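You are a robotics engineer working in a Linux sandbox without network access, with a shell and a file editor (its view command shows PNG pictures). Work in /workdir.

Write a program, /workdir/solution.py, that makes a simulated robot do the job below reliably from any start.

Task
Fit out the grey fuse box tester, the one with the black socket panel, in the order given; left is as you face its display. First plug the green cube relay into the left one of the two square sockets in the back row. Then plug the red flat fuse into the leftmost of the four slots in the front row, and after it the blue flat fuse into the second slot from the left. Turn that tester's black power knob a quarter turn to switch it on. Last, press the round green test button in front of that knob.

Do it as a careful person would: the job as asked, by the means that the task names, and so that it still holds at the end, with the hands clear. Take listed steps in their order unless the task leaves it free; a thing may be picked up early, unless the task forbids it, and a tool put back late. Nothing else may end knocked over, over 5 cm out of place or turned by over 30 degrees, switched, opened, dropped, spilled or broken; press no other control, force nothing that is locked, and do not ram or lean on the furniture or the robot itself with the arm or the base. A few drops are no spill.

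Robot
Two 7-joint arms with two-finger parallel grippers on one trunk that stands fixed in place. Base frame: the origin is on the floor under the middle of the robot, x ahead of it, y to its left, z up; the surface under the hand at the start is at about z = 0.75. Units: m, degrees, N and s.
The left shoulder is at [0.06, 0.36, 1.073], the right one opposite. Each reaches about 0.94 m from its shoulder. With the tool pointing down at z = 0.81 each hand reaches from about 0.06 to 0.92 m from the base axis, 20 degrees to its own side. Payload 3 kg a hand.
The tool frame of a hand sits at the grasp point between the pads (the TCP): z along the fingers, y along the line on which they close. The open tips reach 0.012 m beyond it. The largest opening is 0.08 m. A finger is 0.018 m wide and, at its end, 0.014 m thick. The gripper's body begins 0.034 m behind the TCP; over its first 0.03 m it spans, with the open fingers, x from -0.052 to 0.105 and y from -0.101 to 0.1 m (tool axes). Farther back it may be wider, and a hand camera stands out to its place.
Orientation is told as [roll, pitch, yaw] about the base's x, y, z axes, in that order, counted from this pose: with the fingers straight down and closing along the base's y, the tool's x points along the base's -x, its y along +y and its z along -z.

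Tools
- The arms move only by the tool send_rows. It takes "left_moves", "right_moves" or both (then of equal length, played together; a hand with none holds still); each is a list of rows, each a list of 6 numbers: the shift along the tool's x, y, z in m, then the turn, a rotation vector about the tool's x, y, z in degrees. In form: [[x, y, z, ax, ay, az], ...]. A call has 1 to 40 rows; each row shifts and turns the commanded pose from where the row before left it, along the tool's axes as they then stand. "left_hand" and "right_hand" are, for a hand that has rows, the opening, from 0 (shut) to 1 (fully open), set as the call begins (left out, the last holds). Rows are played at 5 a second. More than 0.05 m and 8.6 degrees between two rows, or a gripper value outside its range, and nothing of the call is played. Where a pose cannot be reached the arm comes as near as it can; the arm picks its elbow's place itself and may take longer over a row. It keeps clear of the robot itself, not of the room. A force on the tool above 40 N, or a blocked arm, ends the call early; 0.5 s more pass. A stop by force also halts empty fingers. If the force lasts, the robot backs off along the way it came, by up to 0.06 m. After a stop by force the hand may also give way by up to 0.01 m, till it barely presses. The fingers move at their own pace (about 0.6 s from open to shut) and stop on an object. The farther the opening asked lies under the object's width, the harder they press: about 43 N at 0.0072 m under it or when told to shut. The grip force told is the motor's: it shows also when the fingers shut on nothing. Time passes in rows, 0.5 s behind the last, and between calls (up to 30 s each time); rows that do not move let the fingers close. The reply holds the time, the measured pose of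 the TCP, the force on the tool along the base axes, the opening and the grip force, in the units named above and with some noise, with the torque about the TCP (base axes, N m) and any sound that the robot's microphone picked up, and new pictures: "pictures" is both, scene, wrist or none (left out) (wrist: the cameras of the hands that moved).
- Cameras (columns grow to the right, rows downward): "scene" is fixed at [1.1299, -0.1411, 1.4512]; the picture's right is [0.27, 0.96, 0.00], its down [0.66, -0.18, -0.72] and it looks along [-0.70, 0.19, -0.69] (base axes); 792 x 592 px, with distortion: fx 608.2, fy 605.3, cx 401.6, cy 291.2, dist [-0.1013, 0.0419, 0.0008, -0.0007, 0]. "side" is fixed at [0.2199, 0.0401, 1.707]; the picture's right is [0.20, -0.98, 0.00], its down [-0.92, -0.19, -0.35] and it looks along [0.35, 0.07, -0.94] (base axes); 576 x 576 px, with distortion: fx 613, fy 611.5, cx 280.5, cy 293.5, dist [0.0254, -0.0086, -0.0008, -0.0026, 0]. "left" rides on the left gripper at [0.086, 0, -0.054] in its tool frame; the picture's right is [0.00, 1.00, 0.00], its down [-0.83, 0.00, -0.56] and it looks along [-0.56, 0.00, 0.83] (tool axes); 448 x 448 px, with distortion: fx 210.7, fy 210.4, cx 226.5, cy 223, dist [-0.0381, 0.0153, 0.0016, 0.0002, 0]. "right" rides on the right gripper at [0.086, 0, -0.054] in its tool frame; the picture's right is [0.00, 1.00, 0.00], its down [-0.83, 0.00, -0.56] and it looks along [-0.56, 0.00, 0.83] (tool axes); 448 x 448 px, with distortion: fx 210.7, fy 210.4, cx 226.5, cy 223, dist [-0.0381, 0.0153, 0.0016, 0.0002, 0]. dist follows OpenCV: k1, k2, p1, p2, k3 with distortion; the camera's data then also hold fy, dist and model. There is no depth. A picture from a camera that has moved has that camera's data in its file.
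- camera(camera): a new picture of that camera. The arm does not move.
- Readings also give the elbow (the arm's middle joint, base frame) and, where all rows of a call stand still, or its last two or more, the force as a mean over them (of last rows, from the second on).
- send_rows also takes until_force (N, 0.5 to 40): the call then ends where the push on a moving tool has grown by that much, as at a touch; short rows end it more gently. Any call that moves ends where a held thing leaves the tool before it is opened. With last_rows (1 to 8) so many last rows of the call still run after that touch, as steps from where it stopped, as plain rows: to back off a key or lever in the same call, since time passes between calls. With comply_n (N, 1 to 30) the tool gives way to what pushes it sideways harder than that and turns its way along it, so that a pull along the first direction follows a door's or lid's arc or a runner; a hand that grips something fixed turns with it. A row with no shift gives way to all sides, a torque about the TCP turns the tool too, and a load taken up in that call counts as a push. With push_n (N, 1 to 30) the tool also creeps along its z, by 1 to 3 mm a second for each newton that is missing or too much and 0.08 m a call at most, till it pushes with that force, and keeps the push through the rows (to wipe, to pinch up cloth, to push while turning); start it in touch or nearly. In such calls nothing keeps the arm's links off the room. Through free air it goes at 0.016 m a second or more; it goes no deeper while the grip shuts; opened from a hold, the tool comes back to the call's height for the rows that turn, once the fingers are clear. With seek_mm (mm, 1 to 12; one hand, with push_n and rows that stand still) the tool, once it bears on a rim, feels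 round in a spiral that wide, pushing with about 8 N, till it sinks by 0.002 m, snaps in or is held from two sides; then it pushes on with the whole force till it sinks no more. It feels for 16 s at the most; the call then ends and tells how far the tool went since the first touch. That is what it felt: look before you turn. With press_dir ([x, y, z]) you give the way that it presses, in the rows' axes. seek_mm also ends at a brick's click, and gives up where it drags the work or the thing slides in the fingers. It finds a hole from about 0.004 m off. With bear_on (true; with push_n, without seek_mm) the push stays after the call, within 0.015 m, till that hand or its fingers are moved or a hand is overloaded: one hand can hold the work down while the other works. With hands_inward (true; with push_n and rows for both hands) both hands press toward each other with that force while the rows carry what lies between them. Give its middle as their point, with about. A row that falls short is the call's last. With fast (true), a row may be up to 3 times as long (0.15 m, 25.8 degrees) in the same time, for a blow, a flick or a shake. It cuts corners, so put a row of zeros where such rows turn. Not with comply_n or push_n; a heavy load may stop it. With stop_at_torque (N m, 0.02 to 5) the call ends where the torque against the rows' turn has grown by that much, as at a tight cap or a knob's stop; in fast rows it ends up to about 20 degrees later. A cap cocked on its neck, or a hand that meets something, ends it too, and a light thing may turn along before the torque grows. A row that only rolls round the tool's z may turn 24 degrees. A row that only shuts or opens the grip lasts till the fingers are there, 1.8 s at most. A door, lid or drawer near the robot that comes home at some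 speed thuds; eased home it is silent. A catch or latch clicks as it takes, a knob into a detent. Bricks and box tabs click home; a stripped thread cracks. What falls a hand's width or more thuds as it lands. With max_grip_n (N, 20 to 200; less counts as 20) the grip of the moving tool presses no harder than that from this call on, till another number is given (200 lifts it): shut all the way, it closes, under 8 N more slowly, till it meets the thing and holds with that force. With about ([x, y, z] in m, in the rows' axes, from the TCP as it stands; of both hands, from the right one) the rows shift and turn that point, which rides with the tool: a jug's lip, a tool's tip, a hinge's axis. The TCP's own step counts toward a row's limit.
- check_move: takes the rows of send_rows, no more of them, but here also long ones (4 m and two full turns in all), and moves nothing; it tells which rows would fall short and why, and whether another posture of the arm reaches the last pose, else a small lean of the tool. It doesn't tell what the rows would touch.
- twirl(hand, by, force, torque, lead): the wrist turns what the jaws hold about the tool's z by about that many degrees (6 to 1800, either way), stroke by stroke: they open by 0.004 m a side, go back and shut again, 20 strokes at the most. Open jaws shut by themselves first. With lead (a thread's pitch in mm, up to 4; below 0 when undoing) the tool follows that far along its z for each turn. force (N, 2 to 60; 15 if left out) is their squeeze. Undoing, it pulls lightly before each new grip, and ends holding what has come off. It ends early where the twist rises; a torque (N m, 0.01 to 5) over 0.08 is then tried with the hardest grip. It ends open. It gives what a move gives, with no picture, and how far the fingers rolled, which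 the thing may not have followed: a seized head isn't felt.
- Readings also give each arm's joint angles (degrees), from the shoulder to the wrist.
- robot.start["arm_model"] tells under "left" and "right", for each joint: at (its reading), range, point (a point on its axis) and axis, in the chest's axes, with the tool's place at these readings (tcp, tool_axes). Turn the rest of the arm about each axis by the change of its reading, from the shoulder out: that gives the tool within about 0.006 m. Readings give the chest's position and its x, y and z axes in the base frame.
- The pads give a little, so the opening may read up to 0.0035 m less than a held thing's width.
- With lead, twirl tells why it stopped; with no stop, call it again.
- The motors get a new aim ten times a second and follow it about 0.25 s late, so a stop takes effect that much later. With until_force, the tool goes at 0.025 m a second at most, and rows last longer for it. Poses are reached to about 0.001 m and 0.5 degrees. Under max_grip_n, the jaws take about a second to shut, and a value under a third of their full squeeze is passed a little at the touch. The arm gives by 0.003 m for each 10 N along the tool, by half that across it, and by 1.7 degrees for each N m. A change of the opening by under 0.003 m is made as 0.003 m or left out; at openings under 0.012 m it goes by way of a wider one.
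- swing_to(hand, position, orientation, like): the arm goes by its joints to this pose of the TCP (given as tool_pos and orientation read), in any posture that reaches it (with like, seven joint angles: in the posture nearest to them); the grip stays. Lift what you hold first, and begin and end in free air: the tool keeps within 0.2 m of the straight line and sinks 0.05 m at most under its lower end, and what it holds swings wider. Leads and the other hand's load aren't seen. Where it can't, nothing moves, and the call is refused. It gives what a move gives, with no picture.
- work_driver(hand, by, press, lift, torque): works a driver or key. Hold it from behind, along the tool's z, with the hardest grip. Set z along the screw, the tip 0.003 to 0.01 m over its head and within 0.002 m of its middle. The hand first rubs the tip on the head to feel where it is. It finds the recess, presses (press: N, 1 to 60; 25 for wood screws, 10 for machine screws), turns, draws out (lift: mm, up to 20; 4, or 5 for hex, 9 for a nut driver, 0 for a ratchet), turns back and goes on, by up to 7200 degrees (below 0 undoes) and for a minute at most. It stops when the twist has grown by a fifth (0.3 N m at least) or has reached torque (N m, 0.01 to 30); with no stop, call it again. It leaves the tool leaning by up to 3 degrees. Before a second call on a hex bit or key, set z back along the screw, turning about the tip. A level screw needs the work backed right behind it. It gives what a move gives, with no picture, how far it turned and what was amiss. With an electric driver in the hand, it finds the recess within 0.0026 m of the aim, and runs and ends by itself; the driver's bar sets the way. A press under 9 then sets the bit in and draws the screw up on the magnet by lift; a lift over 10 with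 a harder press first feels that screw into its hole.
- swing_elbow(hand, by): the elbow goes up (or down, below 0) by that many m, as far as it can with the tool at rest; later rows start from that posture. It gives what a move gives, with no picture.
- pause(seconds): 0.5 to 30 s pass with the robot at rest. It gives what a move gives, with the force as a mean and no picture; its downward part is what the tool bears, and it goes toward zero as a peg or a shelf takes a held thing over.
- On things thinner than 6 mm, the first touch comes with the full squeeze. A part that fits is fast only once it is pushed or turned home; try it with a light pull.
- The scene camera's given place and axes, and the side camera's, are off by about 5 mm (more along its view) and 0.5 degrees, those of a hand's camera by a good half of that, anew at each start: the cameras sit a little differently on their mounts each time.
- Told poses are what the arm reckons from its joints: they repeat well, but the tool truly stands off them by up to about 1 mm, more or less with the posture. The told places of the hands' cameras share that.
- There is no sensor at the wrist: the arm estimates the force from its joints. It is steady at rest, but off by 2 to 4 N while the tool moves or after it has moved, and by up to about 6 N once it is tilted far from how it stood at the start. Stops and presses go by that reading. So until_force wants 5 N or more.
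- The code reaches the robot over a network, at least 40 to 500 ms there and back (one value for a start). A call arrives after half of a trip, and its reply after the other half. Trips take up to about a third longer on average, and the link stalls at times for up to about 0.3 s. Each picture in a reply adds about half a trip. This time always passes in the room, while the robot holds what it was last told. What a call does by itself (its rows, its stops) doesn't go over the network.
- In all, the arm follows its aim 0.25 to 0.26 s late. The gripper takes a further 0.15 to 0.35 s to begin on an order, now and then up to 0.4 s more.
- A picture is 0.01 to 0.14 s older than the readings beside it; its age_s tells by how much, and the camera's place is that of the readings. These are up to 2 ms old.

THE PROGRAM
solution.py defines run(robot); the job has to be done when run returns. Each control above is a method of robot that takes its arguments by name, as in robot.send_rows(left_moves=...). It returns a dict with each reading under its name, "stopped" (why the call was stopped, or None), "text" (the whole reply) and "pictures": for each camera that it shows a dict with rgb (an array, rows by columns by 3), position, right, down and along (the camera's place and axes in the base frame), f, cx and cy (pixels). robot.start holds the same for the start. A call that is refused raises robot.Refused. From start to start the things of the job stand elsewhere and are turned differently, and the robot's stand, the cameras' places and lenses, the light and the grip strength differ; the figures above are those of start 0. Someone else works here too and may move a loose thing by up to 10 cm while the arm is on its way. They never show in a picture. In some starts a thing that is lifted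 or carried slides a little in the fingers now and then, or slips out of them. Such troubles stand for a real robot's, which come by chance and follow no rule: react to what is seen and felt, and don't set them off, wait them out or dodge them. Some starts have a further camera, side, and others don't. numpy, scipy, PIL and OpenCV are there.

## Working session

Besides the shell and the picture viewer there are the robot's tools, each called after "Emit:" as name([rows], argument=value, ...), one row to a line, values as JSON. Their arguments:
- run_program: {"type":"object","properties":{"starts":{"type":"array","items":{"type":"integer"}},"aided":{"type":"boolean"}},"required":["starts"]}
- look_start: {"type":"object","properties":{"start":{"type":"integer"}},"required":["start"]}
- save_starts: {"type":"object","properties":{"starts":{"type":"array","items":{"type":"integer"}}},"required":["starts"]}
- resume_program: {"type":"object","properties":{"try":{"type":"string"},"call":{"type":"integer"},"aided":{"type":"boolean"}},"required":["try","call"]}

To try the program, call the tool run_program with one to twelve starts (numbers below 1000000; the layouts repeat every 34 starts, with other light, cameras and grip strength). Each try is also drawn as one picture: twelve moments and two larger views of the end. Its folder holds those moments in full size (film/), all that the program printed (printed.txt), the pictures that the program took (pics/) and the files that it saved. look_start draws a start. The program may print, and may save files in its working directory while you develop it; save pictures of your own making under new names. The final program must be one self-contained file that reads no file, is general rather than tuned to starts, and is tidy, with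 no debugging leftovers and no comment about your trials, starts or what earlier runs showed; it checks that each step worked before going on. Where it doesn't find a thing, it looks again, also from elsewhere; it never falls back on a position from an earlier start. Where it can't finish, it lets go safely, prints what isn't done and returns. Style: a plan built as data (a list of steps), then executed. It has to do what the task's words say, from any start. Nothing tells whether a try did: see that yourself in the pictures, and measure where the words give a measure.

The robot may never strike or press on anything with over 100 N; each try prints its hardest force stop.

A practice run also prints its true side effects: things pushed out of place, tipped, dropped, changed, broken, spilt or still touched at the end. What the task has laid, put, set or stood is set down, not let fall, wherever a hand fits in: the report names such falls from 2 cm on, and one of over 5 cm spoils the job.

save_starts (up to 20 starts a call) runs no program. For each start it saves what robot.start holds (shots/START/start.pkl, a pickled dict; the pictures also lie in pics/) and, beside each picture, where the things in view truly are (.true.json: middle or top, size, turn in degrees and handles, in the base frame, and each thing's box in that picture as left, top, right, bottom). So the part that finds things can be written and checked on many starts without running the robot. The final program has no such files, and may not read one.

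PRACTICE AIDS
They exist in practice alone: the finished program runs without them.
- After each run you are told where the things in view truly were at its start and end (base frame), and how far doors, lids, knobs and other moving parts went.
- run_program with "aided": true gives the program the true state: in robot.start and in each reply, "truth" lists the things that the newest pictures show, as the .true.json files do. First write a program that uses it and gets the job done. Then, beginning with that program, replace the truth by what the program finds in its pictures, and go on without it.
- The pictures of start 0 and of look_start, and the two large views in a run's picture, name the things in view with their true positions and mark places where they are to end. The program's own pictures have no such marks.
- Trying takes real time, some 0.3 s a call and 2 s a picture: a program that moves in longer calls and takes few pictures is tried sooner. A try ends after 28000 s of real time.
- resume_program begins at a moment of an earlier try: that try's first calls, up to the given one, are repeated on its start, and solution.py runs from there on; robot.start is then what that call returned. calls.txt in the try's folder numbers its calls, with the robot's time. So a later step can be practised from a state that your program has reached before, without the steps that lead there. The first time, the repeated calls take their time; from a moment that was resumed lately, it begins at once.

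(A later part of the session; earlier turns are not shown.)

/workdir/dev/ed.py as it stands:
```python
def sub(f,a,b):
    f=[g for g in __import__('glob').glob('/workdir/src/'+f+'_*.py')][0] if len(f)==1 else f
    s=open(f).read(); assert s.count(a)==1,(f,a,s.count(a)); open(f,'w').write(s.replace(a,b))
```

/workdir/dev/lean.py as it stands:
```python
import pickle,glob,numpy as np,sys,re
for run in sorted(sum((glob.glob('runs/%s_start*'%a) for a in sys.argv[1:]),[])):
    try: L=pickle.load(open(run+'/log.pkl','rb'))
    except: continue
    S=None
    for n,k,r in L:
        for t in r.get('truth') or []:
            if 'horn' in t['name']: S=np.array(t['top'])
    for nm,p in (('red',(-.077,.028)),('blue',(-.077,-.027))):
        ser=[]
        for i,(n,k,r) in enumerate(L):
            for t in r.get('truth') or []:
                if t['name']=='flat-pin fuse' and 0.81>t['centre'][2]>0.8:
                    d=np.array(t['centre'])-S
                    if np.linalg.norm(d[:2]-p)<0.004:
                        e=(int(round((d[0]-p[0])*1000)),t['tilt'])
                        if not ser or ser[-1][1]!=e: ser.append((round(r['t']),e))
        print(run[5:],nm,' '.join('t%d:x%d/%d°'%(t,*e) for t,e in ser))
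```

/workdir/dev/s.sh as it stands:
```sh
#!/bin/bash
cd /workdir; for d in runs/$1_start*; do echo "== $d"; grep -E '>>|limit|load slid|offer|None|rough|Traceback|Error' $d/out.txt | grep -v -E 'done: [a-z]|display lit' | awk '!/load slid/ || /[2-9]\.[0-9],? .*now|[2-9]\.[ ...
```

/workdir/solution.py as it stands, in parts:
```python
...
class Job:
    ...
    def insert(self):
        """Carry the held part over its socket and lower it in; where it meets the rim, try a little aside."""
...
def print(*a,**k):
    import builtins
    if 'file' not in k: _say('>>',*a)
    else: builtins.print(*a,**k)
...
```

```bash
cd /workdir && dev/s.sh 026 | cut -c1-200; cut -c1-170 runs/026_start1897/out.txt | grep -E "touch|offer|let go"; echo; cut -c1-190 runs/026_start2322/out.txt | grep -v "fit \[" | head -70; python3 dev/lean.py 026
```

```text
== runs/026_start1897
== runs/026_start2110
== runs/026_start2216
== runs/026_start2322
#44 offer short 1.0
>> plug in  row 9 (right hand): the held thing left the tool
#147 offer short 1.0
== runs/026_start2428
#139 offer short 11.4
== runs/026_start2534
#138 load slid [0.0, 0.5, -3.6] now err [0.1, 0.3, 0.3] yaw -90.0 tilt 2
   #44 t65 l [0.7722, 0.0594, 0.8191] [0.0, -0.6, 0.6] 0.0281 stopped in row 12 (left hand): touch 
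   #45 t66 l [0.7727, 0.0598, 0.819] [-0.3, -0.3, -0.2] 0.0281 stopped in row 3 (left hand): touch 
#45 offer short -0.3
#45 let go: vs seat [0.7, 0.1, -0.4] err [1.0, -0.3, -0.6] yaw -180.0 tilt 1
   #92 t138 r [0.4999, 0.0182, 0.7648] [0.0, -1.0, 1.7] 0.045 stopped in row 8 (right hand): touch 
   #93 t139 r [0.5, 0.0182, 0.7648] [0.4, -0.4, 2.6] 0.045 stopped in row 4 (right hand): touch 
   #101 t156 r [0.6837, 0.0879, 0.8216] [-2.6, -1.1, 1.0] 0.0283 stopped in row 12 (right hand): touch 
   #102 t158 r [0.6839, 0.0869, 0.8216] [-2.2, 0.3, 1.2] 0.0283 stopped in row 3 (right hand): touch 
#102 offer short 0.1
#103 let go: vs seat [2.2, -0.2, -0.3] err [-0.3, 0.3, 0.7] yaw -90.0 tilt 3
   #131 t205 r [0.4997, -0.102, 0.7649] [0.3, 0.9, 3.3] 0.045 stopped in row 7 (right hand): touch 
   #132 t206 r [0.4998, -0.102, 0.7648] [-1.9, 0.2, 2.6] 0.045 stopped in row 3 (right hand): touch 
   #140 t224 r [0.6832, 0.0331, 0.8218] [-2.2, -1.7, 1.5] 0.0283 stopped in row 13 (right hand): touch 
   #141 t225 r [0.6838, 0.0324, 0.8221] [-3.2, -0.8, -1.2] 0.0283 stopped in row 3 (right hand): touch 
#141 offer short 0.2
#142 let go: vs seat [1.8, 0.5, -0.2] err [0.3, 0.0, 0.8] yaw -90.0 tilt 3
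   #169 t273 r [0.7725, -0.1468, 0.8093] [-3.8, -4.5, 0.9] 0.0245 stopped in row 18 (right hand): touch ['heard: click']

>> done: find the tester
#18 calib left [-0.3, 1.0, 4.3, 0.2, -0.0, 0.1] tester [0.6718, 0.0094, 0.7899] -0.1
#26 examine green relay [0.609, 0.097, 0.765] ('[0.6101, 0.1007, 0.7719] z-axis [-0.0, -0.0, 1.0] y-yaw 126.7', True, 'err [0.1, -0.3, -0.1] yaw 126.0 tilt 0')
#27 choose [(-53, [0.0, 0.0]), (0, [0.0, -0.0])] [0.0, 15.0, 8.0] 44.0 False True square
#37 picked gap 0.0281 held [-14.8, 0.0, 8.7] err [0.4, -0.2, -0.4] yaw 125.0 tilt 0
#40 tester_in [0.3, 0.3, 0.3, 0.0, 0.0, 0.0]
#40 load slid [0.5, -0.0, 1.6] now err [-0.8, -0.1, 0.9] yaw 178.0 tilt 1
   #43 t60 l [0.6575, 0.0084, 0.82] [0.5, -0.7, 0.8] 0.0281 stopped in row 12 (left hand): touch 
   #44 t62 l [0.6576, 0.0082, 0.8202] [0.0, -1.1, 1.2] 0.0281 stopped in row 3 (left hand): touch 
#44 offer short 1.0
#44 let go: vs seat [0.6, -1.2, -0.4] err [-0.6, -0.8, -0.5] yaw 179.0 tilt 0
#54 examine green relay [0.672, 0.008, 0.811] seated
>> done: plug in the green relay
#72 calib right [0.9, -3.1, -1.0, -0.1, -0.5, 0.2] tester [0.6714, 0.0088, 0.7899] -0.4
#80 examine red fuse [0.399, -0.022, 0.755] ('[0.3996, -0.0242, 0.7544] z-axis [-0.01, -1.0, -0.0] y-yaw -0.3', True, 'err [-0.3, -1.2, 0.4] yaw -180.0 tilt 90')
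#81 choose [(-90, [-0.0, 50.0]), (0, [-0.0, -40.0])] [-10.9, 0.0, 8.0] 45.0 True True square
   #89 t125 r [0.399, -0.0311, 0.7645] [-0.8, 0.0, 1.5] 0.0451 stopped in row 9 (right hand): touch 
   #90 t126 r [0.3991, -0.0312, 0.7644] [0.3, -0.3, 0.6] 0.0451 stopped in row 3 (right hand): touch 
#92 picked gap 0.0281 held [-3.9, 0.0, 12.9] err [-0.7, -0.5, -0.7] yaw 179.0 tilt 90
   #93 t132 r [0.4363, -0.0166, 0.8421] [0.9, -0.9, -0.2] 0.0 stopped in row 9 (right hand): the held thing left the tool 
>> plug in the red fuse: the right hand was stopped: stopped in row 9 (right hand): the held thing left the tool; the commanded pose is now the measured one
#103 examine red fuse [0.435, -0.013, 0.76] ('[0.4208, 0.0014, 0.7544] z-axis [0.33, -0.94, -0.0] y-yaw 19.4', True, 'err [-0.2, -0.9, 0.4] yaw -160.0 tilt 90')
#104 choose [(109, [0.0, -0.0]), (90, [0.0, 0.0])] [-8.6, -0.0, 8.0] 45.0 True False square
   #111 t156 r [0.4234, -0.0064, 0.7615] [-0.3, -0.9, -0.6] 0.0449 stopped in row 7 (right hand): touch 
   #112 t158 r [0.4235, -0.0063, 0.7617] [-0.6, 1.0, 1.0] 0.0449 stopped in row 3 (right hand): touch 
#114 picked gap 0.0281 held [-8.4, -0.0, 8.8] err [-0.5, -0.8, -1.1] yaw -160.0 tilt 90
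   #116 t167 r [0.4008, 0.0025, 0.7627] [0.5, -0.3, -0.4] 0.0281 stopped in row 16 (right hand): touch 
   #117 t168 r [0.4008, 0.0025, 0.7626] [1.3, 0.0, -1.0] 0.0281 stopped in row 2 (right hand): touch 
#117 let go: vs seat [-193.8, -26.5, -59.1] err [-1.1, -1.1, -1.3] yaw -180.0 tilt 90
#127 examine red fuse [0.401, 0.011, 0.754] ('[0.4011, 0.0104, 0.7544] z-axis [-0.0, -1.0, -0.0] y-yaw -0.0', True, 'err [-0.9, -1.6, 0.4] yaw -180.0 tilt 90')
#128 choose [(-90, [-0.0, 50.0]), (0, [-0.0, -40.0])] [-10.9, 0.0, 8.0] 45.0 True True square
   #137 t203 r [0.4, 0.0028, 0.7643] [2.3, 0.6, 1.3] 0.0451 stopped in row 8 (right hand): touch 
   #138 t204 r [0.4, 0.0028, 0.7643] [1.0, 0.7, 1.1] 0.0451 stopped in row 3 (right hand): touch 
#140 picked gap 0.0281 held [-2.9, -0.0, 13.7] err [-0.9, -0.8, -0.9] yaw 180.0 tilt 90
#143 tester_in [0.2, -0.0, -0.4, 0.0, 0.0, -0.0]
#143 load slid [-0.0, -0.5, -0.0] now err [-0.3, -1.1, -0.1] yaw -90.0 tilt 0
   #146 t220 r [0.5837, 0.0385, 0.8221] [0.4, 0.1, -0.4] 0.0281 stopped in row 12 (right hand): touch 
   #147 t222 r [0.5837, 0.0383, 0.8221] [-0.5, 1.8, 0.4] 0.0281 stopped in row 3 (right hand): touch 
#147 offer short 1.0
#148 let go: vs seat [1.9, 0.8, 0.2] err [-0.8, -0.8, 0.0] yaw -91.0 tilt 3
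#158 examine red fuse [0.596, 0.038, 0.813] seated
>> done: plug in the red fuse
#166 examine blue fuse [0.394, -0.131, 0.755] ('[0.3997, -0.1444, 0.7544] z-axis [-0.01, -1.0, -0.0] y-yaw -0.5', True, 'err [-0.3, -1.4, 0.4] yaw -180.0 tilt 90')
#167 choose [(-90, [-0.0, 50.0]), (0, [-0.0, -40.0])] [-10.9, -0.0, 8.0] 45.0 True True square
   #176 t265 r [0.3984, -0.1514, 0.7643] [0.1, 0.1, 1.3] 0.0451 stopped in row 8 (right hand): touch 
   #177 t266 r [0.3984, -0.1515, 0.7643] [0.2, -0.8, 2.5] 0.0451 stopped in row 3 (right hand): touch 
#179 picked gap 0.0281 held [-3.3, 0.0, 13.3] err [-0.6, -0.5, -0.9] yaw 179.0 tilt 90
#182 tester_in [0.3, 0.2, 0.1, 0.0, 0.0, -0.1]
#182 load slid [0.0, -0.5, -0.5] now err [-0.6, -1.0, 0.4] yaw -90.0 tilt 1
   #185 t283 r [0.583, -0.0175, 0.8216] [-0.7, -0.7, 2.2] 0.0281 stopped in row 12 (right hand): touch 
   #186 t284 r [0.5827, -0.0168, 0.8214] [-5.0, -2.9, 11.3] 0.0281 stopped in row 3 (right hand): touch 
#186 offer short -0.1
#187 let go: vs seat [2.1, 0.5, 0.6] err [0.1, -0.2, 0.5] yaw -91.0 tilt 4
#197 examine blue fuse [0.596, -0.017, 0.813] seated
>> done: plug in the blue fuse
#201 pointer 44
   #214 t330 r [0.6715, -0.1958, 0.8073] [-1.7, -1.1, -0.3] 0.0241 stopped in row 20 (right hand): touch ['heard: click']
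#220 pointer -44
#224 display lit 0.327 None
>> done: turn the power knob
   #228 t350 r [0.593, -0.2153, 0.7976] [-1.3, 0.0, 10.4] 0.0  ['heard: click']
#233 display lit 0.319 0.27
>> done: press the test button
>> done: take the hands away
026_start1897 red t156:x0/0° t159:x2/3°
026_start1897 blue t224:x-1/0° t225:x0/0° t227:x1/3° t229:x2/9°
026_start2110 red t140:x0/0° t143:x1/3°
026_start2110 blue t201:x0/0° t204:x2/3°
026_start2216 red t148:x0/0° t149:x-1/0° t151:x1/3° t153:x2/7°
026_start2216 blue t213:x-1/0° t216:x1/3° t218:x2/7°
026_start2322 red t220:x0/0° t223:x2/3°
026_start2322 blue t283:x-1/0° t286:x1/4° t288:x2/4°
026_start2428 red t137:x0/0° t140:x2/3° t142:x2/4°
026_start2428 blue t205:x0/3° t208:x1/0° t210:x-2/13°
026_start2534 red t140:x0/0° t143:x1/3° t146:x2/4°
026_start2534 blue t204:x0/2° t206:x-1/2° t207:x1/5° t209:x2/7°
```

```bash
cd /workdir && cut -c1-190 runs/026_start2428/out.txt | grep -v "fit \[" | sed -n '20,45p'; cat dev/lean.py; for b in 023 024 025; do python3 dev/lean.py $b; done
```

```text
#96 tester_in [0.1, -0.1, 0.0, 0.0, 0.0, -0.0]
#96 load slid [0.0, 0.5, 0.5] now err [1.0, 0.1, 0.6] yaw -90.0 tilt 0
   #99 t137 r [0.6343, 0.0872, 0.8206] [-0.9, 0.4, 1.7] 0.0281 stopped in row 12 (right hand): touch 
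   #100 t138 r [0.6341, 0.0871, 0.8206] [-0.5, -0.4, 2.1] 0.0281 stopped in row 3 (right hand): touch 
#100 offer short 0.2
#101 let go: vs seat [2.5, -0.6, -0.3] err [0.2, -0.7, 0.0] yaw -90.0 tilt 3
#111 examine red fuse [0.648, 0.087, 0.813] seated
>> done: plug in the red fuse
#119 examine blue fuse [0.444, -0.09, 0.755] ('[0.4502, -0.0934, 0.7548] z-axis [-0.01, -1.0, -0.0] y-yaw -0.4', True, 'err [0.3, -0.4, 0.8] yaw -180.0 tilt 90')
#120 choose [(-90, [-0.0, 50.0]), (0, [0.0, -40.0])] [-10.9, 0.0, 8.0] 45.0 True True square
   #129 t180 r [0.4499, -0.1021, 0.7644] [2.0, -1.3, 2.5] 0.0449 stopped in row 9 (right hand): touch 
   #130 t181 r [0.4499, -0.1019, 0.7644] [1.9, -1.3, 2.8] 0.0449 stopped in row 3 (right hand): touch 
#132 picked gap 0.0281 held [-3.3, -0.0, 13.5] err [-0.1, -0.6, -0.7] yaw 180.0 tilt 90
#135 tester_in [-0.0, -0.2, 0.3, 0.0, 0.0, -0.0]
#135 load slid [0.0, 0.5, 0.5] now err [-2.9, -0.4, 0.4] yaw -90.0 tilt 3
   #138 t196 r [0.6341, 0.032, 0.8327] [-0.2, -1.4, 2.3] 0.0281 stopped in row 7 (right hand): touch 
   #139 t197 r [0.6341, 0.0321, 0.8327] [-0.2, -1.0, 2.9] 0.0281 stopped in row 3 (right hand): touch 
#139 offer short 11.4
#143 tester_in [0.1, -0.0, 0.2, 0.0, 0.0, -0.1]
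#143 load slid [0.0, 0.5, 0.0] now err [-2.7, -0.4, 0.7] yaw -90.0 tilt 3
   #146 t205 r [0.6312, 0.0321, 0.8218] [0.7, -1.3, 2.1] 0.0281 stopped in row 12 (right hand): touch 
   #147 t206 r [0.6316, 0.0319, 0.8219] [0.0, -0.1, 2.0] 0.0281 stopped in row 3 (right hand): touch 
#147 offer short 0.2
#148 let go: vs seat [-0.5, -1.1, 0.5] err [-1.9, -0.2, 0.8] yaw -90.0 tilt 0
#158 examine blue fuse [0.644, 0.032, 0.814] seated
>> done: plug in the blue fuse
import pickle,glob,numpy as np,sys,re
for run in sorted(sum((glob.glob('runs/%s_start*'%a) for a in sys.argv[1:]),[])):
    try: L=pickle.load(open(run+'/log.pkl','rb'))
    except: continue
    S=None
    for n,k,r in L:
        for t in r.get('truth') or []:
            if 'horn' in t['name']: S=np.array(t['top'])
    for nm,p in (('red',(-.077,.028)),('blue',(-.077,-.027))):
        ser=[]
        for i,(n,k,r) in enumerate(L):
            for t in r.get('truth') or []:
                if t['name']=='flat-pin fuse' and 0.81>t['centre'][2]>0.8:
                    d=np.array(t['centre'])-S
                    if np.linalg.norm(d[:2]-p)<0.004:
                        e=(int(round((d[0]-p[0])*1000)),t['tilt'])
                        if not ser or ser[-1][1]!=e: ser.append((round(r['t']),e))
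        print(run[5:],nm,' '.join('t%d:x%d/%d°'%(t,*e) for t,e in ser))
023_start100 red t173:x0/0° t175:x1/3° t178:x2/3°
023_start100 blue t247:x0/1° t249:x1/3° t252:x2/5°
023_start1049 red t200:x0/1° t202:x2/3°
023_start1049 blue t270:x0/0° t272:x1/3° t274:x2/7°
023_start1155 red t131:x0/0° t132:x1/3° t134:x2/5°
023_start1155 blue t184:x-1/0° t185:x1/3° t187:x2/9°
023_start1261 red t132:x-1/0° t133:x1/3° t135:x2/7°
023_start1261 blue t188:x-1/0° t189:x1/3° t191:x2/5°
023_start1367 red t127:x1/0° t131:x2/0° t136:x1/0° t142:x2/3°
023_start1367 blue t196:x1/0° t197:x2/4°
023_start731 red t153:x0/0° t155:x2/3°
023_start731 blue t220:x0/0° t221:x1/3° t223:x2/6°
023_start837 red t143:x0/0° t144:x2/3°
023_start837 blue t204:x1/0° t205:x2/4° t207:x2/3°
023_start943 red t138:x0/0° t139:x1/3° t141:x2/6°
023_start943 blue t192:x0/0° t193:x2/3° t195:x2/4°
024_start1473 red t130:x0/0° t132:x2/3°
024_start1473 blue t187:x0/0° t188:x2/3°
024_start1579 red t127:x1/1° t128:x2/3° t131:x2/4°
024_start1579 blue t183:x0/1° t184:x2/3°
024_start1685 red t136:x-1/0° t137:x1/3° t140:x2/8°
024_start1685 blue t194:x0/0° t196:x1/3° t198:x2/4°
025_start1791 red t179:x0/1° t180:x2/4° t182:x2/3°
025_start1791 blue t244:x-1/3° t245:x1/0° t248:x2/3°
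025_start1897 red t357:x0/0° t358:x2/3°
025_start1897 blue t422:x0/0° t423:x2/3° t425:x2/4°
025_start2003 red t122:x0/0° t123:x2/3°
025_start2003 blue t176:x1/0° t177:x2/3°
```

```bash
cd /workdir && python3 - <<'E'
import sys; sys.path.insert(0,'dev')
from ed import sub
sub('g', '''        except Trouble as trouble:
            print(f"{title}: {trouble}")''', '''        except (Trouble, ValueError, cv2.error) as trouble:     # the last two: a picture that can't be evaluated
            print(f"{title}: {trouble}")''')
E
rm -rf src_v3; cp -r src src_v3; cat src/[a-g]_*.py > solution.py; python3 -c "import solution; print([s[0] for s in solution.PLAN])"; python3 -m pyflakes solution.py 2>&1 | head; awk 'length>120' solution.py; grep -nE "open\(|pickle|truth|_say|imwrite|\.save" solution.py; wc -l solution.py; tail -25 solution.py
```

```text
['find the tester', 'plug in the green relay', 'plug in the red fuse', 'plug in the blue fuse', 'turn the power knob', 'press the test button']
python3.13: No module named pyflakes
1245 solution.py
    ("press the test button", Job.press_test, ()),
]


def carry_out(job, title, step, arguments):
    """Do one step, trying again after a trouble. True if it worked."""
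    for attempt in range(ATTEMPTS):
        try:
            if attempt:
                job.recover()
            step(job, *arguments)
            print("done:", title)
            return True
        except (Trouble, ValueError, cv2.error) as trouble:     # the last two: a picture that can't be evaluated
            print(f"{title}: {trouble}")
    return False


def run(robot):
    job = Job(robot)
    for number, step in enumerate(PLAN):
        if not carry_out(job, *step):
            print("not done:", "; ".join(title for title, _, _ in PLAN[number:]))
            break
    carry_out(job, "take the hands away", Job.withdraw, ())
```

Emit:
run_program(starts=[3001,3104,3207,3310,3413,3516,3619,3722,3825,3928,4031,4134], aided=false)

```text
start 3001: the program ran to its end; ended at 459 s after 306 calls; force stops 0; side effects: none; picture: runs/027_start3001/film.png
truly, at the start (base frame, m): cube relay middle [0.43, 0.225, 0.768], turned 6.0 degrees; fuse box tester horn relay socket top [0.722, 0.11, 0.79], turned -90.0 degrees; flat-pin fuse middle [0.45, 0.083, 0.754], turned 180.0 degrees; fuse box tester ten-amp slot top [0.645, 0.138, 0.79], turned -90.0 degrees; flat-pin fuse middle [0.45, -0.037, 0.754], turned 180.0 degrees; fuse box tester fifteen-amp slot top [0.645, 0.083, 0.79], turned -90.0 degrees; fuse box tester power switch middle [0.74, -0.115, 0.793], turned to 0.0 degrees (shut 0.0, open 90.0); fuse box tester test button middle [0.645, -0.115, 0.786], slid to -0.0 (shut 0.0, open 0.005); wire bundle middle [0.62, -0.38, 0.758], turned 179.0 degrees; flat-pin fuse middle [0.705, -0.236, 0.754], turned -74.0 degrees; flat-pin fuse middle [0.704, -0.298, 0.754], turned -104.0 degrees; wire bundle middle [0.62, -0.43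, 0.758], turned -179.0 degrees; flat-pin fuse middle [0.755, -0.252, 0.754], turned -106.0 degrees; flat-pin fuse middle [0.754, -0.288, 0.754], turned -76.0 degrees; wire bundle middle [0.62, -0.48, 0.758], turned -179.0 degrees
truly, at the end (base frame, m): cube relay middle [0.721, 0.109, 0.808], turned 0.0 degrees; fuse box tester horn relay socket top [0.722, 0.11, 0.79], turned -90.0 degrees; flat-pin fuse middle [0.647, 0.136, 0.807], turned -90.0 degrees; fuse box tester ten-amp slot top [0.645, 0.138, 0.79], turned -90.0 degrees; flat-pin fuse middle [0.647, 0.082, 0.807], turned -90.0 degrees; fuse box tester fifteen-amp slot top [0.645, 0.083, 0.79], turned -90.0 degrees; fuse box tester power switch middle [0.74, -0.115, 0.793], turned to 90.0 degrees (shut 0.0, open 90.0); fuse box tester test button middle [0.645, -0.115, 0.786], slid to -0.0 (shut 0.0, open 0.005); taping machine winding ring middle [0.51, -0.651, 0.834], turned to -0.0 degrees (shut 0.0, open 360.0); taping machine hood middle [0.511, -0.701, 0.873], turned to -0.0 degrees (shut 0.0, open 85.0); taping machine carriage middle [0.566, -0.651, 0.825], slid to 0.0 (shut 0.0, open 0.098); continuity tester test button middle [0.645, 0.585, 0.791], slid to -0.0 (shut 0.0, open 0.005); wire bundle middle [0.62, -0.48, 0.758], turned -179.0 degrees; wire bundle middle [0.62, -0.43, 0.758], turned -179.0 degrees; wire bundle middle [0.62, -0.38, 0.758], turned 179.0 degrees; continuity tester power switch middle [0.74, 0.585, 0.798], turned to 0.0 degrees (shut 0.0, open 90.0)
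truly, parts that move: fuse box tester power switch turns from 0 (shut) to 90 (open) degrees: 0 at the start, 0 to 90 on the way, 90 at the end; fuse box tester test button slides from 0 (shut) to 5 (open) mm: -0 at the start, -0 to 5 on the way, -0 at the end; taping machine hood turns from 0 (shut) to 85 (open) degrees: -0 at the start, -0 to -0 on the way, -0 at the end; taping machine carriage slides from 0 (shut) to 98 (open) mm: 0 at the start, 0 to 0 on the way, 0 at the end; fuse box tester twenty-amp contact slides from 0 (shut) to 2 (open) mm: -0 at the start, -0 to -0 on the way, -0 at the end; fuse box tester fifteen-amp contact slides from 0 (shut) to 2 (open) mm: -0 at the start, -0 to 2 on the way, 2 at the end; fuse box tester thirty-amp contact slides from 0 (shut) to 2 (open) mm: -0 at the start, -0 to -0 on the way, -0 at the end; fuse box tester ten-amp contact slides from 0 (shut) to 2 (open) mm: -0 at the start, -0 to 2 on the way, 2 at the end
done: find the tester
plug in the green relay: the left hand was stopped: stopped in row 10 (left hand): the held thing left the tool; the commanded pose is now the measured one
done: plug in the green relay
plug in the red fuse: the right hand was stopped: stopped in row 3 (right hand): the held thing left the tool; the commanded pose is now the measured one
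done: plug in the red fuse
plug in the blue fuse: the right hand was stopped: stopped in row 22 (right hand): the held thing left the tool; the commanded pose is now the measured one
done: plug in the blue fuse
done: turn the power knob
done: press the test button
done: take the hands away

start 3104: the program ran to its end; ended at 299 s after 191 calls; force stops 0; side effects: none; picture: runs/027_start3104/film.png
truly, at the start (base frame, m): cube relay middle [0.61, 0.101, 0.768], turned 126.0 degrees; fuse box tester horn relay socket top [0.672, 0.01, 0.79], turned -90.0 degrees; flat-pin fuse middle [0.4, -0.017, 0.754], turned 180.0 degrees; fuse box tester ten-amp slot top [0.595, 0.038, 0.79], turned -90.0 degrees; flat-pin fuse middle [0.4, -0.137, 0.754], turned 180.0 degrees; fuse box tester fifteen-amp slot top [0.595, -0.017, 0.79], turned -90.0 degrees; fuse box tester power switch middle [0.69, -0.215, 0.793], turned to 0.0 degrees (shut 0.0, open 90.0); fuse box tester test button middle [0.595, -0.215, 0.786], slid to -0.0 (shut 0.0, open 0.005); flat-pin fuse middle [0.655, -0.336, 0.754], turned -74.0 degrees; continuity tester power switch middle [0.69, 0.485, 0.798], turned to 0.0 degrees (shut 0.0, open 90.0); continuity tester test button middle [0.595, 0.485, 0.791], slid to -0.0 (shut 0.0, open 0.005); jumper harness middle [0.85, 0.2, 0.757], turned 179.0 degrees; jumper harness middle [0.85, 0.26, 0.757], turned -178.0 degrees; flat-pin fuse middle [0.654, -0.398, 0.754], turned -104.0 degrees; jumper harness middle [0.85, 0.32, 0.757], turned -180.0 degrees; wire bundle middle [0.57, -0.48, 0.758], turned 179.0 degrees
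truly, at the end (base frame, m): cube relay middle [0.673, 0.009, 0.808], turned 180.0 degrees; fuse box tester horn relay socket top [0.672, 0.01, 0.79], turned -90.0 degrees; flat-pin fuse middle [0.597, 0.037, 0.807], turned -90.0 degrees; fuse box tester ten-amp slot top [0.595, 0.038, 0.79], turned -90.0 degrees; flat-pin fuse middle [0.597, -0.017, 0.807], turned -90.0 degrees; fuse box tester fifteen-amp slot top [0.595, -0.017, 0.79], turned -90.0 degrees; fuse box tester power switch middle [0.69, -0.215, 0.793], turned to 90.0 degrees (shut 0.0, open 90.0); fuse box tester test button middle [0.595, -0.215, 0.786], slid to -0.0 (shut 0.0, open 0.005); continuity tester test button middle [0.595, 0.485, 0.791], slid to -0.0 (shut 0.0, open 0.005); continuity tester probe clamp middle [0.652, 0.665, 0.885], turned to 80.0 degrees (shut 0.0, open 80.0); wire bundle middle [0.57, -0.48, 0.758], turned 179.0 degrees; wire bundle middle [0.57, -0.53, 0.758], turned -179.0 degrees; wire bundle middle [0.57, -0.58, 0.758], turned -179.0 degrees; continuity tester power switch middle [0.69, 0.485, 0.798], turned to 0.0 degrees (shut 0.0, open 90.0); taping machine winding ring middle [0.46, -0.751, 0.834], turned to -0.0 degrees (shut 0.0, open 360.0); taping machine carriage middle [0.516, -0.751, 0.825], slid to 0.0 (shut 0.0, open 0.098)
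truly, parts that move: fuse box tester power switch turns from 0 (shut) to 90 (open) degrees: 0 at the start, 0 to 90 on the way, 90 at the end; fuse box tester test button slides from 0 (shut) to 5 (open) mm: -0 at the start, -0 to 5 on the way, -0 at the end; continuity tester power switch turns from 0 (shut) to 90 (open) degrees: 0 at the start, 0 to 0 on the way, 0 at the end; continuity tester test button slides from 0 (shut) to 5 (open) mm: -0 at the start, -0 to -0 on the way, -0 at the end; taping machine hood turns from 0 (shut) to 85 (open) degrees: -0 at the start, -0 to -0 on the way, -0 at the end; fuse box tester fifteen-amp contact slides from 0 (shut) to 2 (open) mm: -0 at the start, -0 to 2 on the way, 2 at the end; fuse box tester twenty-amp contact slides from 0 (shut) to 2 (open) mm: -0 at the start, -0 to -0 on the way, -0 at the end; fuse box tester ten-amp contact slides from 0 (shut) to 2 (open) mm: -0 at the start, -0 to 2 on the way, 2 at the end
done: find the tester
done: plug in the green relay
done: plug in the red fuse
done: plug in the blue fuse
done: turn the power knob
done: press the test button
done: take the hands away

start 3207: the program ran to its end; ended at 262 s after 194 calls; force stops 0; side effects: none; picture: runs/027_start3207/film.png
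truly, at the start (base frame, m): cube relay middle [0.604, 0.137, 0.768], turned -133.0 degrees; fuse box tester horn relay socket top [0.772, 0.01, 0.79], turned -90.0 degrees; flat-pin fuse middle [0.5, -0.017, 0.754], turned 180.0 degrees; fuse box tester ten-amp slot top [0.695, 0.038, 0.79], turned -90.0 degrees; flat-pin fuse middle [0.5, -0.137, 0.754], turned 180.0 degrees; fuse box tester fifteen-amp slot top [0.695, -0.017, 0.79], turned -90.0 degrees; fuse box tester power switch middle [0.79, -0.215, 0.793], turned to 0.0 degrees (shut 0.0, open 90.0); fuse box tester test button middle [0.695, -0.215, 0.786], slid to -0.0 (shut 0.0, open 0.005); fuse box tester ten-amp contact middle [0.695, 0.038, 0.791], slid to -0.0 (shut 0.0, open 0.002); fuse box tester fifteen-amp contact middle [0.695, -0.017, 0.791], slid to -0.0 (shut 0.0, open 0.002); wire bundle middle [0.67, -0.48, 0.758], turned 179.0 degrees; fuse box tester thirty-amp contact middle [0.695, -0.127, 0.791], slid to -0.0 (shut 0.0, open 0.002); fuse box tester twenty-amp contact middle [0.695, -0.072, 0.791], slid to -0.0 (shut 0.0, open 0.002); flat-pin fuse middle [0.755, -0.336, 0.754], turned -74.0 degrees; wire bundle middle [0.67, -0.53, 0.758], turned -179.0 degrees; flat-pin fuse middle [0.754, -0.398, 0.754], turned -104.0 degrees
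truly, at the end (base frame, m): cube relay middle [0.772, 0.01, 0.808], turned -180.0 degrees; fuse box tester horn relay socket top [0.772, 0.01, 0.79], turned -90.0 degrees; flat-pin fuse middle [0.697, 0.038, 0.807], turned -90.0 degrees; fuse box tester ten-amp slot top [0.695, 0.038, 0.79], turned -90.0 degrees; flat-pin fuse middle [0.697, -0.016, 0.807], turned -90.0 degrees; fuse box tester fifteen-amp slot top [0.695, -0.017, 0.79], turned -90.0 degrees; fuse box tester power switch middle [0.79, -0.215, 0.793], turned to 90.0 degrees (shut 0.0, open 90.0); fuse box tester test button middle [0.695, -0.215, 0.786], slid to -0.0 (shut 0.0, open 0.005); continuity tester test button middle [0.695, 0.485, 0.791], slid to -0.0 (shut 0.0, open 0.005); taping machine winding ring middle [0.56, -0.751, 0.834], turned to -0.0 degrees (shut 0.0, open 360.0); wire bundle middle [0.67, -0.48, 0.758], turned 179.0 degrees; wire bundle middle [0.67, -0.53, 0.758], turned -179.0 degrees; taping machine hood middle [0.561, -0.801, 0.873], turned to -0.0 degrees (shut 0.0, open 85.0); continuity tester probe clamp middle [0.752, 0.665, 0.885], turned to 80.0 degrees (shut 0.0, open 80.0); wire bundle middle [0.67, -0.58, 0.758], turned -179.0 degrees; taping machine carriage middle [0.616, -0.751, 0.825], slid to 0.0 (shut 0.0, open 0.098)
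truly, parts that move: fuse box tester power switch turns from 0 (shut) to 90 (open) degrees: 0 at the start, 0 to 90 on the way, 90 at the end; fuse box tester test button slides from 0 (shut) to 5 (open) mm: -0 at the start, -0 to 5 on the way, -0 at the end; fuse box tester ten-amp contact slides from 0 (shut) to 2 (open) mm: -0 at the start, -0 to 2 on the way, 2 at the end; fuse box tester fifteen-amp contact slides from 0 (shut) to 2 (open) mm: -0 at the start, -0 to 2 on the way, 2 at the end; fuse box tester thirty-amp contact slides from 0 (shut) to 2 (open) mm: -0 at the start, -0 to -0 on the way, -0 at the end; fuse box tester twenty-amp contact slides from 0 (shut) to 2 (open) mm: -0 at the start, -0 to -0 on the way, -0 at the end; taping machine hood turns from 0 (shut) to 85 (open) degrees: -0 at the start, -0 to -0 on the way, -0 at the end; taping machine carriage slides from 0 (shut) to 98 (open) mm: 0 at the start, 0 to 0 on the way, 0 at the end
done: find the tester
done: plug in the green relay
done: plug in the red fuse
done: plug in the blue fuse
done: turn the power knob
done: press the test button
done: take the hands away

start 3310: the program ran to its end; ended at 274 s after 191 calls; force stops 0; side effects: none; picture: runs/027_start3310/film.png
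truly, at the start (base frame, m): cube relay middle [0.503, 0.227, 0.768], turned 87.0 degrees; fuse box tester horn relay socket top [0.722, 0.01, 0.79], turned -90.0 degrees; flat-pin fuse middle [0.45, -0.017, 0.754], turned 180.0 degrees; fuse box tester ten-amp slot top [0.645, 0.038, 0.79], turned -90.0 degrees; flat-pin fuse middle [0.45, -0.137, 0.754], turned 180.0 degrees; fuse box tester fifteen-amp slot top [0.645, -0.017, 0.79], turned -90.0 degrees; fuse box tester power switch middle [0.74, -0.215, 0.793], turned to 0.0 degrees (shut 0.0, open 90.0); fuse box tester test button middle [0.645, -0.215, 0.786], slid to -0.0 (shut 0.0, open 0.005); fuse box tester ten-amp contact middle [0.645, 0.038, 0.791], slid to -0.0 (shut 0.0, open 0.002); jumper harness middle [0.9, 0.2, 0.757], turned 179.0 degrees; jumper harness middle [0.9, 0.26, 0.757], turned -178.0 degrees; flat-pin fuse middle [0.705, -0.336, 0.754], turned -74.0 degrees; flat-pin fuse middle [0.704, -0.398, 0.754], turned -104.0 degrees; jumper harness middle [0.9, 0.32, 0.757], turned -180.0 degrees; wire bundle middle [0.62, -0.48, 0.758], turned 179.0 degrees; flat-pin fuse middle [0.755, -0.352, 0.754], turned -106.0 degrees
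truly, at the end (base frame, m): cube relay middle [0.722, 0.009, 0.808], turned 90.0 degrees; fuse box tester horn relay socket top [0.722, 0.01, 0.79], turned -90.0 degrees; flat-pin fuse middle [0.647, 0.038, 0.807], turned -90.0 degrees; fuse box tester ten-amp slot top [0.645, 0.038, 0.79], turned -90.0 degrees; flat-pin fuse middle [0.647, -0.017, 0.807], turned -90.0 degrees; fuse box tester fifteen-amp slot top [0.645, -0.017, 0.79], turned -90.0 degrees; fuse box tester power switch middle [0.74, -0.215, 0.793], turned to 90.0 degrees (shut 0.0, open 90.0); fuse box tester test button middle [0.645, -0.215, 0.786], slid to -0.0 (shut 0.0, open 0.005); continuity tester test button middle [0.645, 0.485, 0.791], slid to -0.0 (shut 0.0, open 0.005); wire bundle middle [0.62, -0.48, 0.758], turned 179.0 degrees; continuity tester probe clamp middle [0.702, 0.665, 0.885], turned to 80.0 degrees (shut 0.0, open 80.0); wire bundle middle [0.62, -0.53, 0.758], turned -179.0 degrees; taping machine winding ring middle [0.51, -0.751, 0.834], turned to -0.0 degrees (shut 0.0, open 360.0); wire bundle middle [0.62, -0.58, 0.758], turned -179.0 degrees; taping machine hood middle [0.511, -0.801, 0.873], turned to -0.0 degrees (shut 0.0, open 85.0); taping machine carriage middle [0.566, -0.751, 0.825], slid to 0.0 (shut 0.0, open 0.098)
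truly, parts that move: fuse box tester power switch turns from 0 (shut) to 90 (open) degrees: 0 at the start, 0 to 90 on the way, 90 at the end; fuse box tester test button slides from 0 (shut) to 5 (open) mm: -0 at the start, -0 to 5 on the way, -0 at the end; fuse box tester ten-amp contact slides from 0 (shut) to 2 (open) mm: -0 at the start, -0 to 2 on the way, 2 at the end; taping machine winding ring turns from 0 (shut) to 360 (open) degrees: -0 at the start, -0 to -0 on the way, -0 at the end; taping machine hood turns from 0 (shut) to 85 (open) degrees: -0 at the start, -0 to -0 on the way, -0 at the end; fuse box tester fifteen-amp contact slides from 0 (shut) to 2 (open) mm: -0 at the start, -0 to 2 on the way, 2 at the end; fuse box tester twenty-amp contact slides from 0 (shut) to 2 (open) mm: -0 at the start, -0 to -0 on the way, -0 at the end; fuse box tester thirty-amp contact slides from 0 (shut) to 2 (open) mm: -0 at the start, -0 to -0 on the way, -0 at the end
done: find the tester
done: plug in the green relay
done: plug in the red fuse
done: plug in the blue fuse
done: turn the power knob
done: press the test button
done: take the hands away

start 3413: the program ran to its end; ended at 334 s after 209 calls; force stops 0; side effects: none; picture: runs/027_start3413/film.png
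truly, at the start (base frame, m): cube relay middle [0.474, 0.194, 0.768], turned -74.0 degrees; fuse box tester horn relay socket top [0.772, 0.11, 0.79], turned -90.0 degrees; flat-pin fuse middle [0.5, 0.083, 0.754], turned 180.0 degrees; fuse box tester ten-amp slot top [0.695, 0.138, 0.79], turned -90.0 degrees; flat-pin fuse middle [0.5, -0.037, 0.754], turned 180.0 degrees; fuse box tester fifteen-amp slot top [0.695, 0.083, 0.79], turned -90.0 degrees; fuse box tester power switch middle [0.79, -0.115, 0.793], turned to 0.0 degrees (shut 0.0, open 90.0); fuse box tester test button middle [0.695, -0.115, 0.786], slid to -0.0 (shut 0.0, open 0.005); wire bundle middle [0.67, -0.38, 0.758], turned 179.0 degrees; flat-pin fuse middle [0.755, -0.236, 0.754], turned -74.0 degrees; flat-pin fuse middle [0.754, -0.298, 0.754], turned -104.0 degrees; wire bundle middle [0.67, -0.43, 0.758], turned -179.0 degrees; fuse box tester thirty-amp contact middle [0.695, -0.027, 0.791], slid to -0.0 (shut 0.0, open 0.002); flat-pin fuse middle [0.805, -0.252, 0.754], turned -106.0 degrees; wire bundle middle [0.67, -0.48, 0.758], turned -179.0 degrees; flat-pin fuse middle [0.804, -0.288, 0.754], turned -76.0 degrees
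truly, at the end (base frame, m): cube relay middle [0.772, 0.109, 0.808], turned -90.0 degrees; fuse box tester horn relay socket top [0.772, 0.11, 0.79], turned -90.0 degrees; flat-pin fuse middle [0.697, 0.137, 0.807], turned -90.0 degrees; fuse box tester ten-amp slot top [0.695, 0.138, 0.79], turned -90.0 degrees; flat-pin fuse middle [0.697, 0.084, 0.807], turned -90.0 degrees; fuse box tester fifteen-amp slot top [0.695, 0.083, 0.79], turned -90.0 degrees; fuse box tester power switch middle [0.79, -0.115, 0.793], turned to 90.0 degrees (shut 0.0, open 90.0); fuse box tester test button middle [0.695, -0.115, 0.786], slid to -0.0 (shut 0.0, open 0.005); taping machine winding ring middle [0.56, -0.651, 0.834], turned to -0.0 degrees (shut 0.0, open 360.0); taping machine hood middle [0.561, -0.701, 0.873], turned to -0.0 degrees (shut 0.0, open 85.0); taping machine carriage middle [0.616, -0.651, 0.825], slid to 0.0 (shut 0.0, open 0.098); wire bundle middle [0.67, -0.48, 0.758], turned -179.0 degrees; wire bundle middle [0.67, -0.43, 0.758], turned -179.0 degrees; continuity tester test button middle [0.695, 0.585, 0.791], slid to -0.0 (shut 0.0, open 0.005); wire bundle middle [0.67, -0.38, 0.758], turned 179.0 degrees
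truly, parts that move: fuse box tester power switch turns from 0 (shut) to 90 (open) degrees: 0 at the start, 0 to 90 on the way, 90 at the end; fuse box tester test button slides from 0 (shut) to 5 (open) mm: -0 at the start, -0 to 5 on the way, -0 at the end; fuse box tester thirty-amp contact slides from 0 (shut) to 2 (open) mm: -0 at the start, -0 to -0 on the way, -0 at the end; taping machine winding ring turns from 0 (shut) to 360 (open) degrees: -0 at the start, -0 to -0 on the way, -0 at the end; taping machine hood turns from 0 (shut) to 85 (open) degrees: -0 at the start, -0 to -0 on the way, -0 at the end; taping machine carriage slides from 0 (shut) to 98 (open) mm: 0 at the start, 0 to 0 on the way, 0 at the end; fuse box tester twenty-amp contact slides from 0 (shut) to 2 (open) mm: -0 at the start, -0 to -0 on the way, -0 at the end; fuse box tester fifteen-amp contact slides from 0 (shut) to 2 (open) mm: -0 at the start, -0 to 2 on the way, 2 at the end
done: find the tester
plug in the green relay: the green relay is no longer where it was
done: plug in the green relay
done: plug in the red fuse
done: plug in the blue fuse
done: turn the power knob
done: press the test button
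done: take the hands away

start 3516: the program ran to its end; ended at 301 s after 214 calls; force stops 0; side effects: none; picture: runs/027_start3516/film.png
truly, at the start (base frame, m): cube relay middle [0.62, 0.304, 0.768], turned 151.0 degrees; fuse box tester horn relay socket top [0.722, 0.06, 0.79], turned -90.0 degrees; flat-pin fuse middle [0.45, 0.033, 0.754], turned -180.0 degrees; fuse box tester ten-amp slot top [0.645, 0.088, 0.79], turned -90.0 degrees; flat-pin fuse middle [0.45, -0.087, 0.754], turned -180.0 degrees; fuse box tester fifteen-amp slot top [0.645, 0.033, 0.79], turned -90.0 degrees; fuse box tester power switch middle [0.74, -0.165, 0.793], turned to 0.0 degrees (shut 0.0, open 90.0); fuse box tester test button middle [0.645, -0.165, 0.786], slid to -0.0 (shut 0.0, open 0.005); fuse box tester ten-amp contact middle [0.645, 0.088, 0.791], slid to -0.0 (shut 0.0, open 0.002); flat-pin fuse middle [0.705, -0.286, 0.754], turned -74.0 degrees; flat-pin fuse middle [0.705, -0.348, 0.754], turned -103.0 degrees; fuse box tester fifteen-amp contact middle [0.645, 0.033, 0.791], slid to -0.0 (shut 0.0, open 0.002); wire bundle middle [0.62, -0.43, 0.758], turned 179.0 degrees; flat-pin fuse middle [0.755, -0.301, 0.754], turned -106.0 degrees; fuse box tester twenty-amp contact middle [0.645, -0.022, 0.791], slid to -0.0 (shut 0.0, open 0.002); flat-pin fuse middle [0.754, -0.338, 0.754], turned -76.0 degrees
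truly, at the end (base frame, m): cube relay middle [0.722, 0.06, 0.808], turned 180.0 degrees; fuse box tester horn relay socket top [0.722, 0.06, 0.79], turned -90.0 degrees; flat-pin fuse middle [0.647, 0.087, 0.807], turned -90.0 degrees; fuse box tester ten-amp slot top [0.645, 0.088, 0.79], turned -90.0 degrees; flat-pin fuse middle [0.647, 0.033, 0.807], turned 90.0 degrees; fuse box tester fifteen-amp slot top [0.645, 0.033, 0.79], turned -90.0 degrees; fuse box tester power switch middle [0.74, -0.165, 0.793], turned to 90.0 degrees (shut 0.0, open 90.0); fuse box tester test button middle [0.645, -0.165, 0.786], slid to -0.0 (shut 0.0, open 0.005); taping machine winding ring middle [0.51, -0.701, 0.834], turned to -0.0 degrees (shut 0.0, open 360.0); taping machine hood middle [0.511, -0.751, 0.873], turned to -0.0 degrees (shut 0.0, open 85.0); continuity tester test button middle [0.645, 0.535, 0.791], slid to -0.0 (shut 0.0, open 0.005); taping machine carriage middle [0.566, -0.701, 0.825], slid to 0.0 (shut 0.0, open 0.098); wire bundle middle [0.62, -0.48, 0.758], turned -179.0 degrees; wire bundle middle [0.62, -0.43, 0.758], turned 179.0 degrees; wire bundle middle [0.62, -0.53, 0.758], turned -179.0 degrees; continuity tester probe clamp middle [0.702, 0.715, 0.885], turned to 80.0 degrees (shut 0.0, open 80.0)
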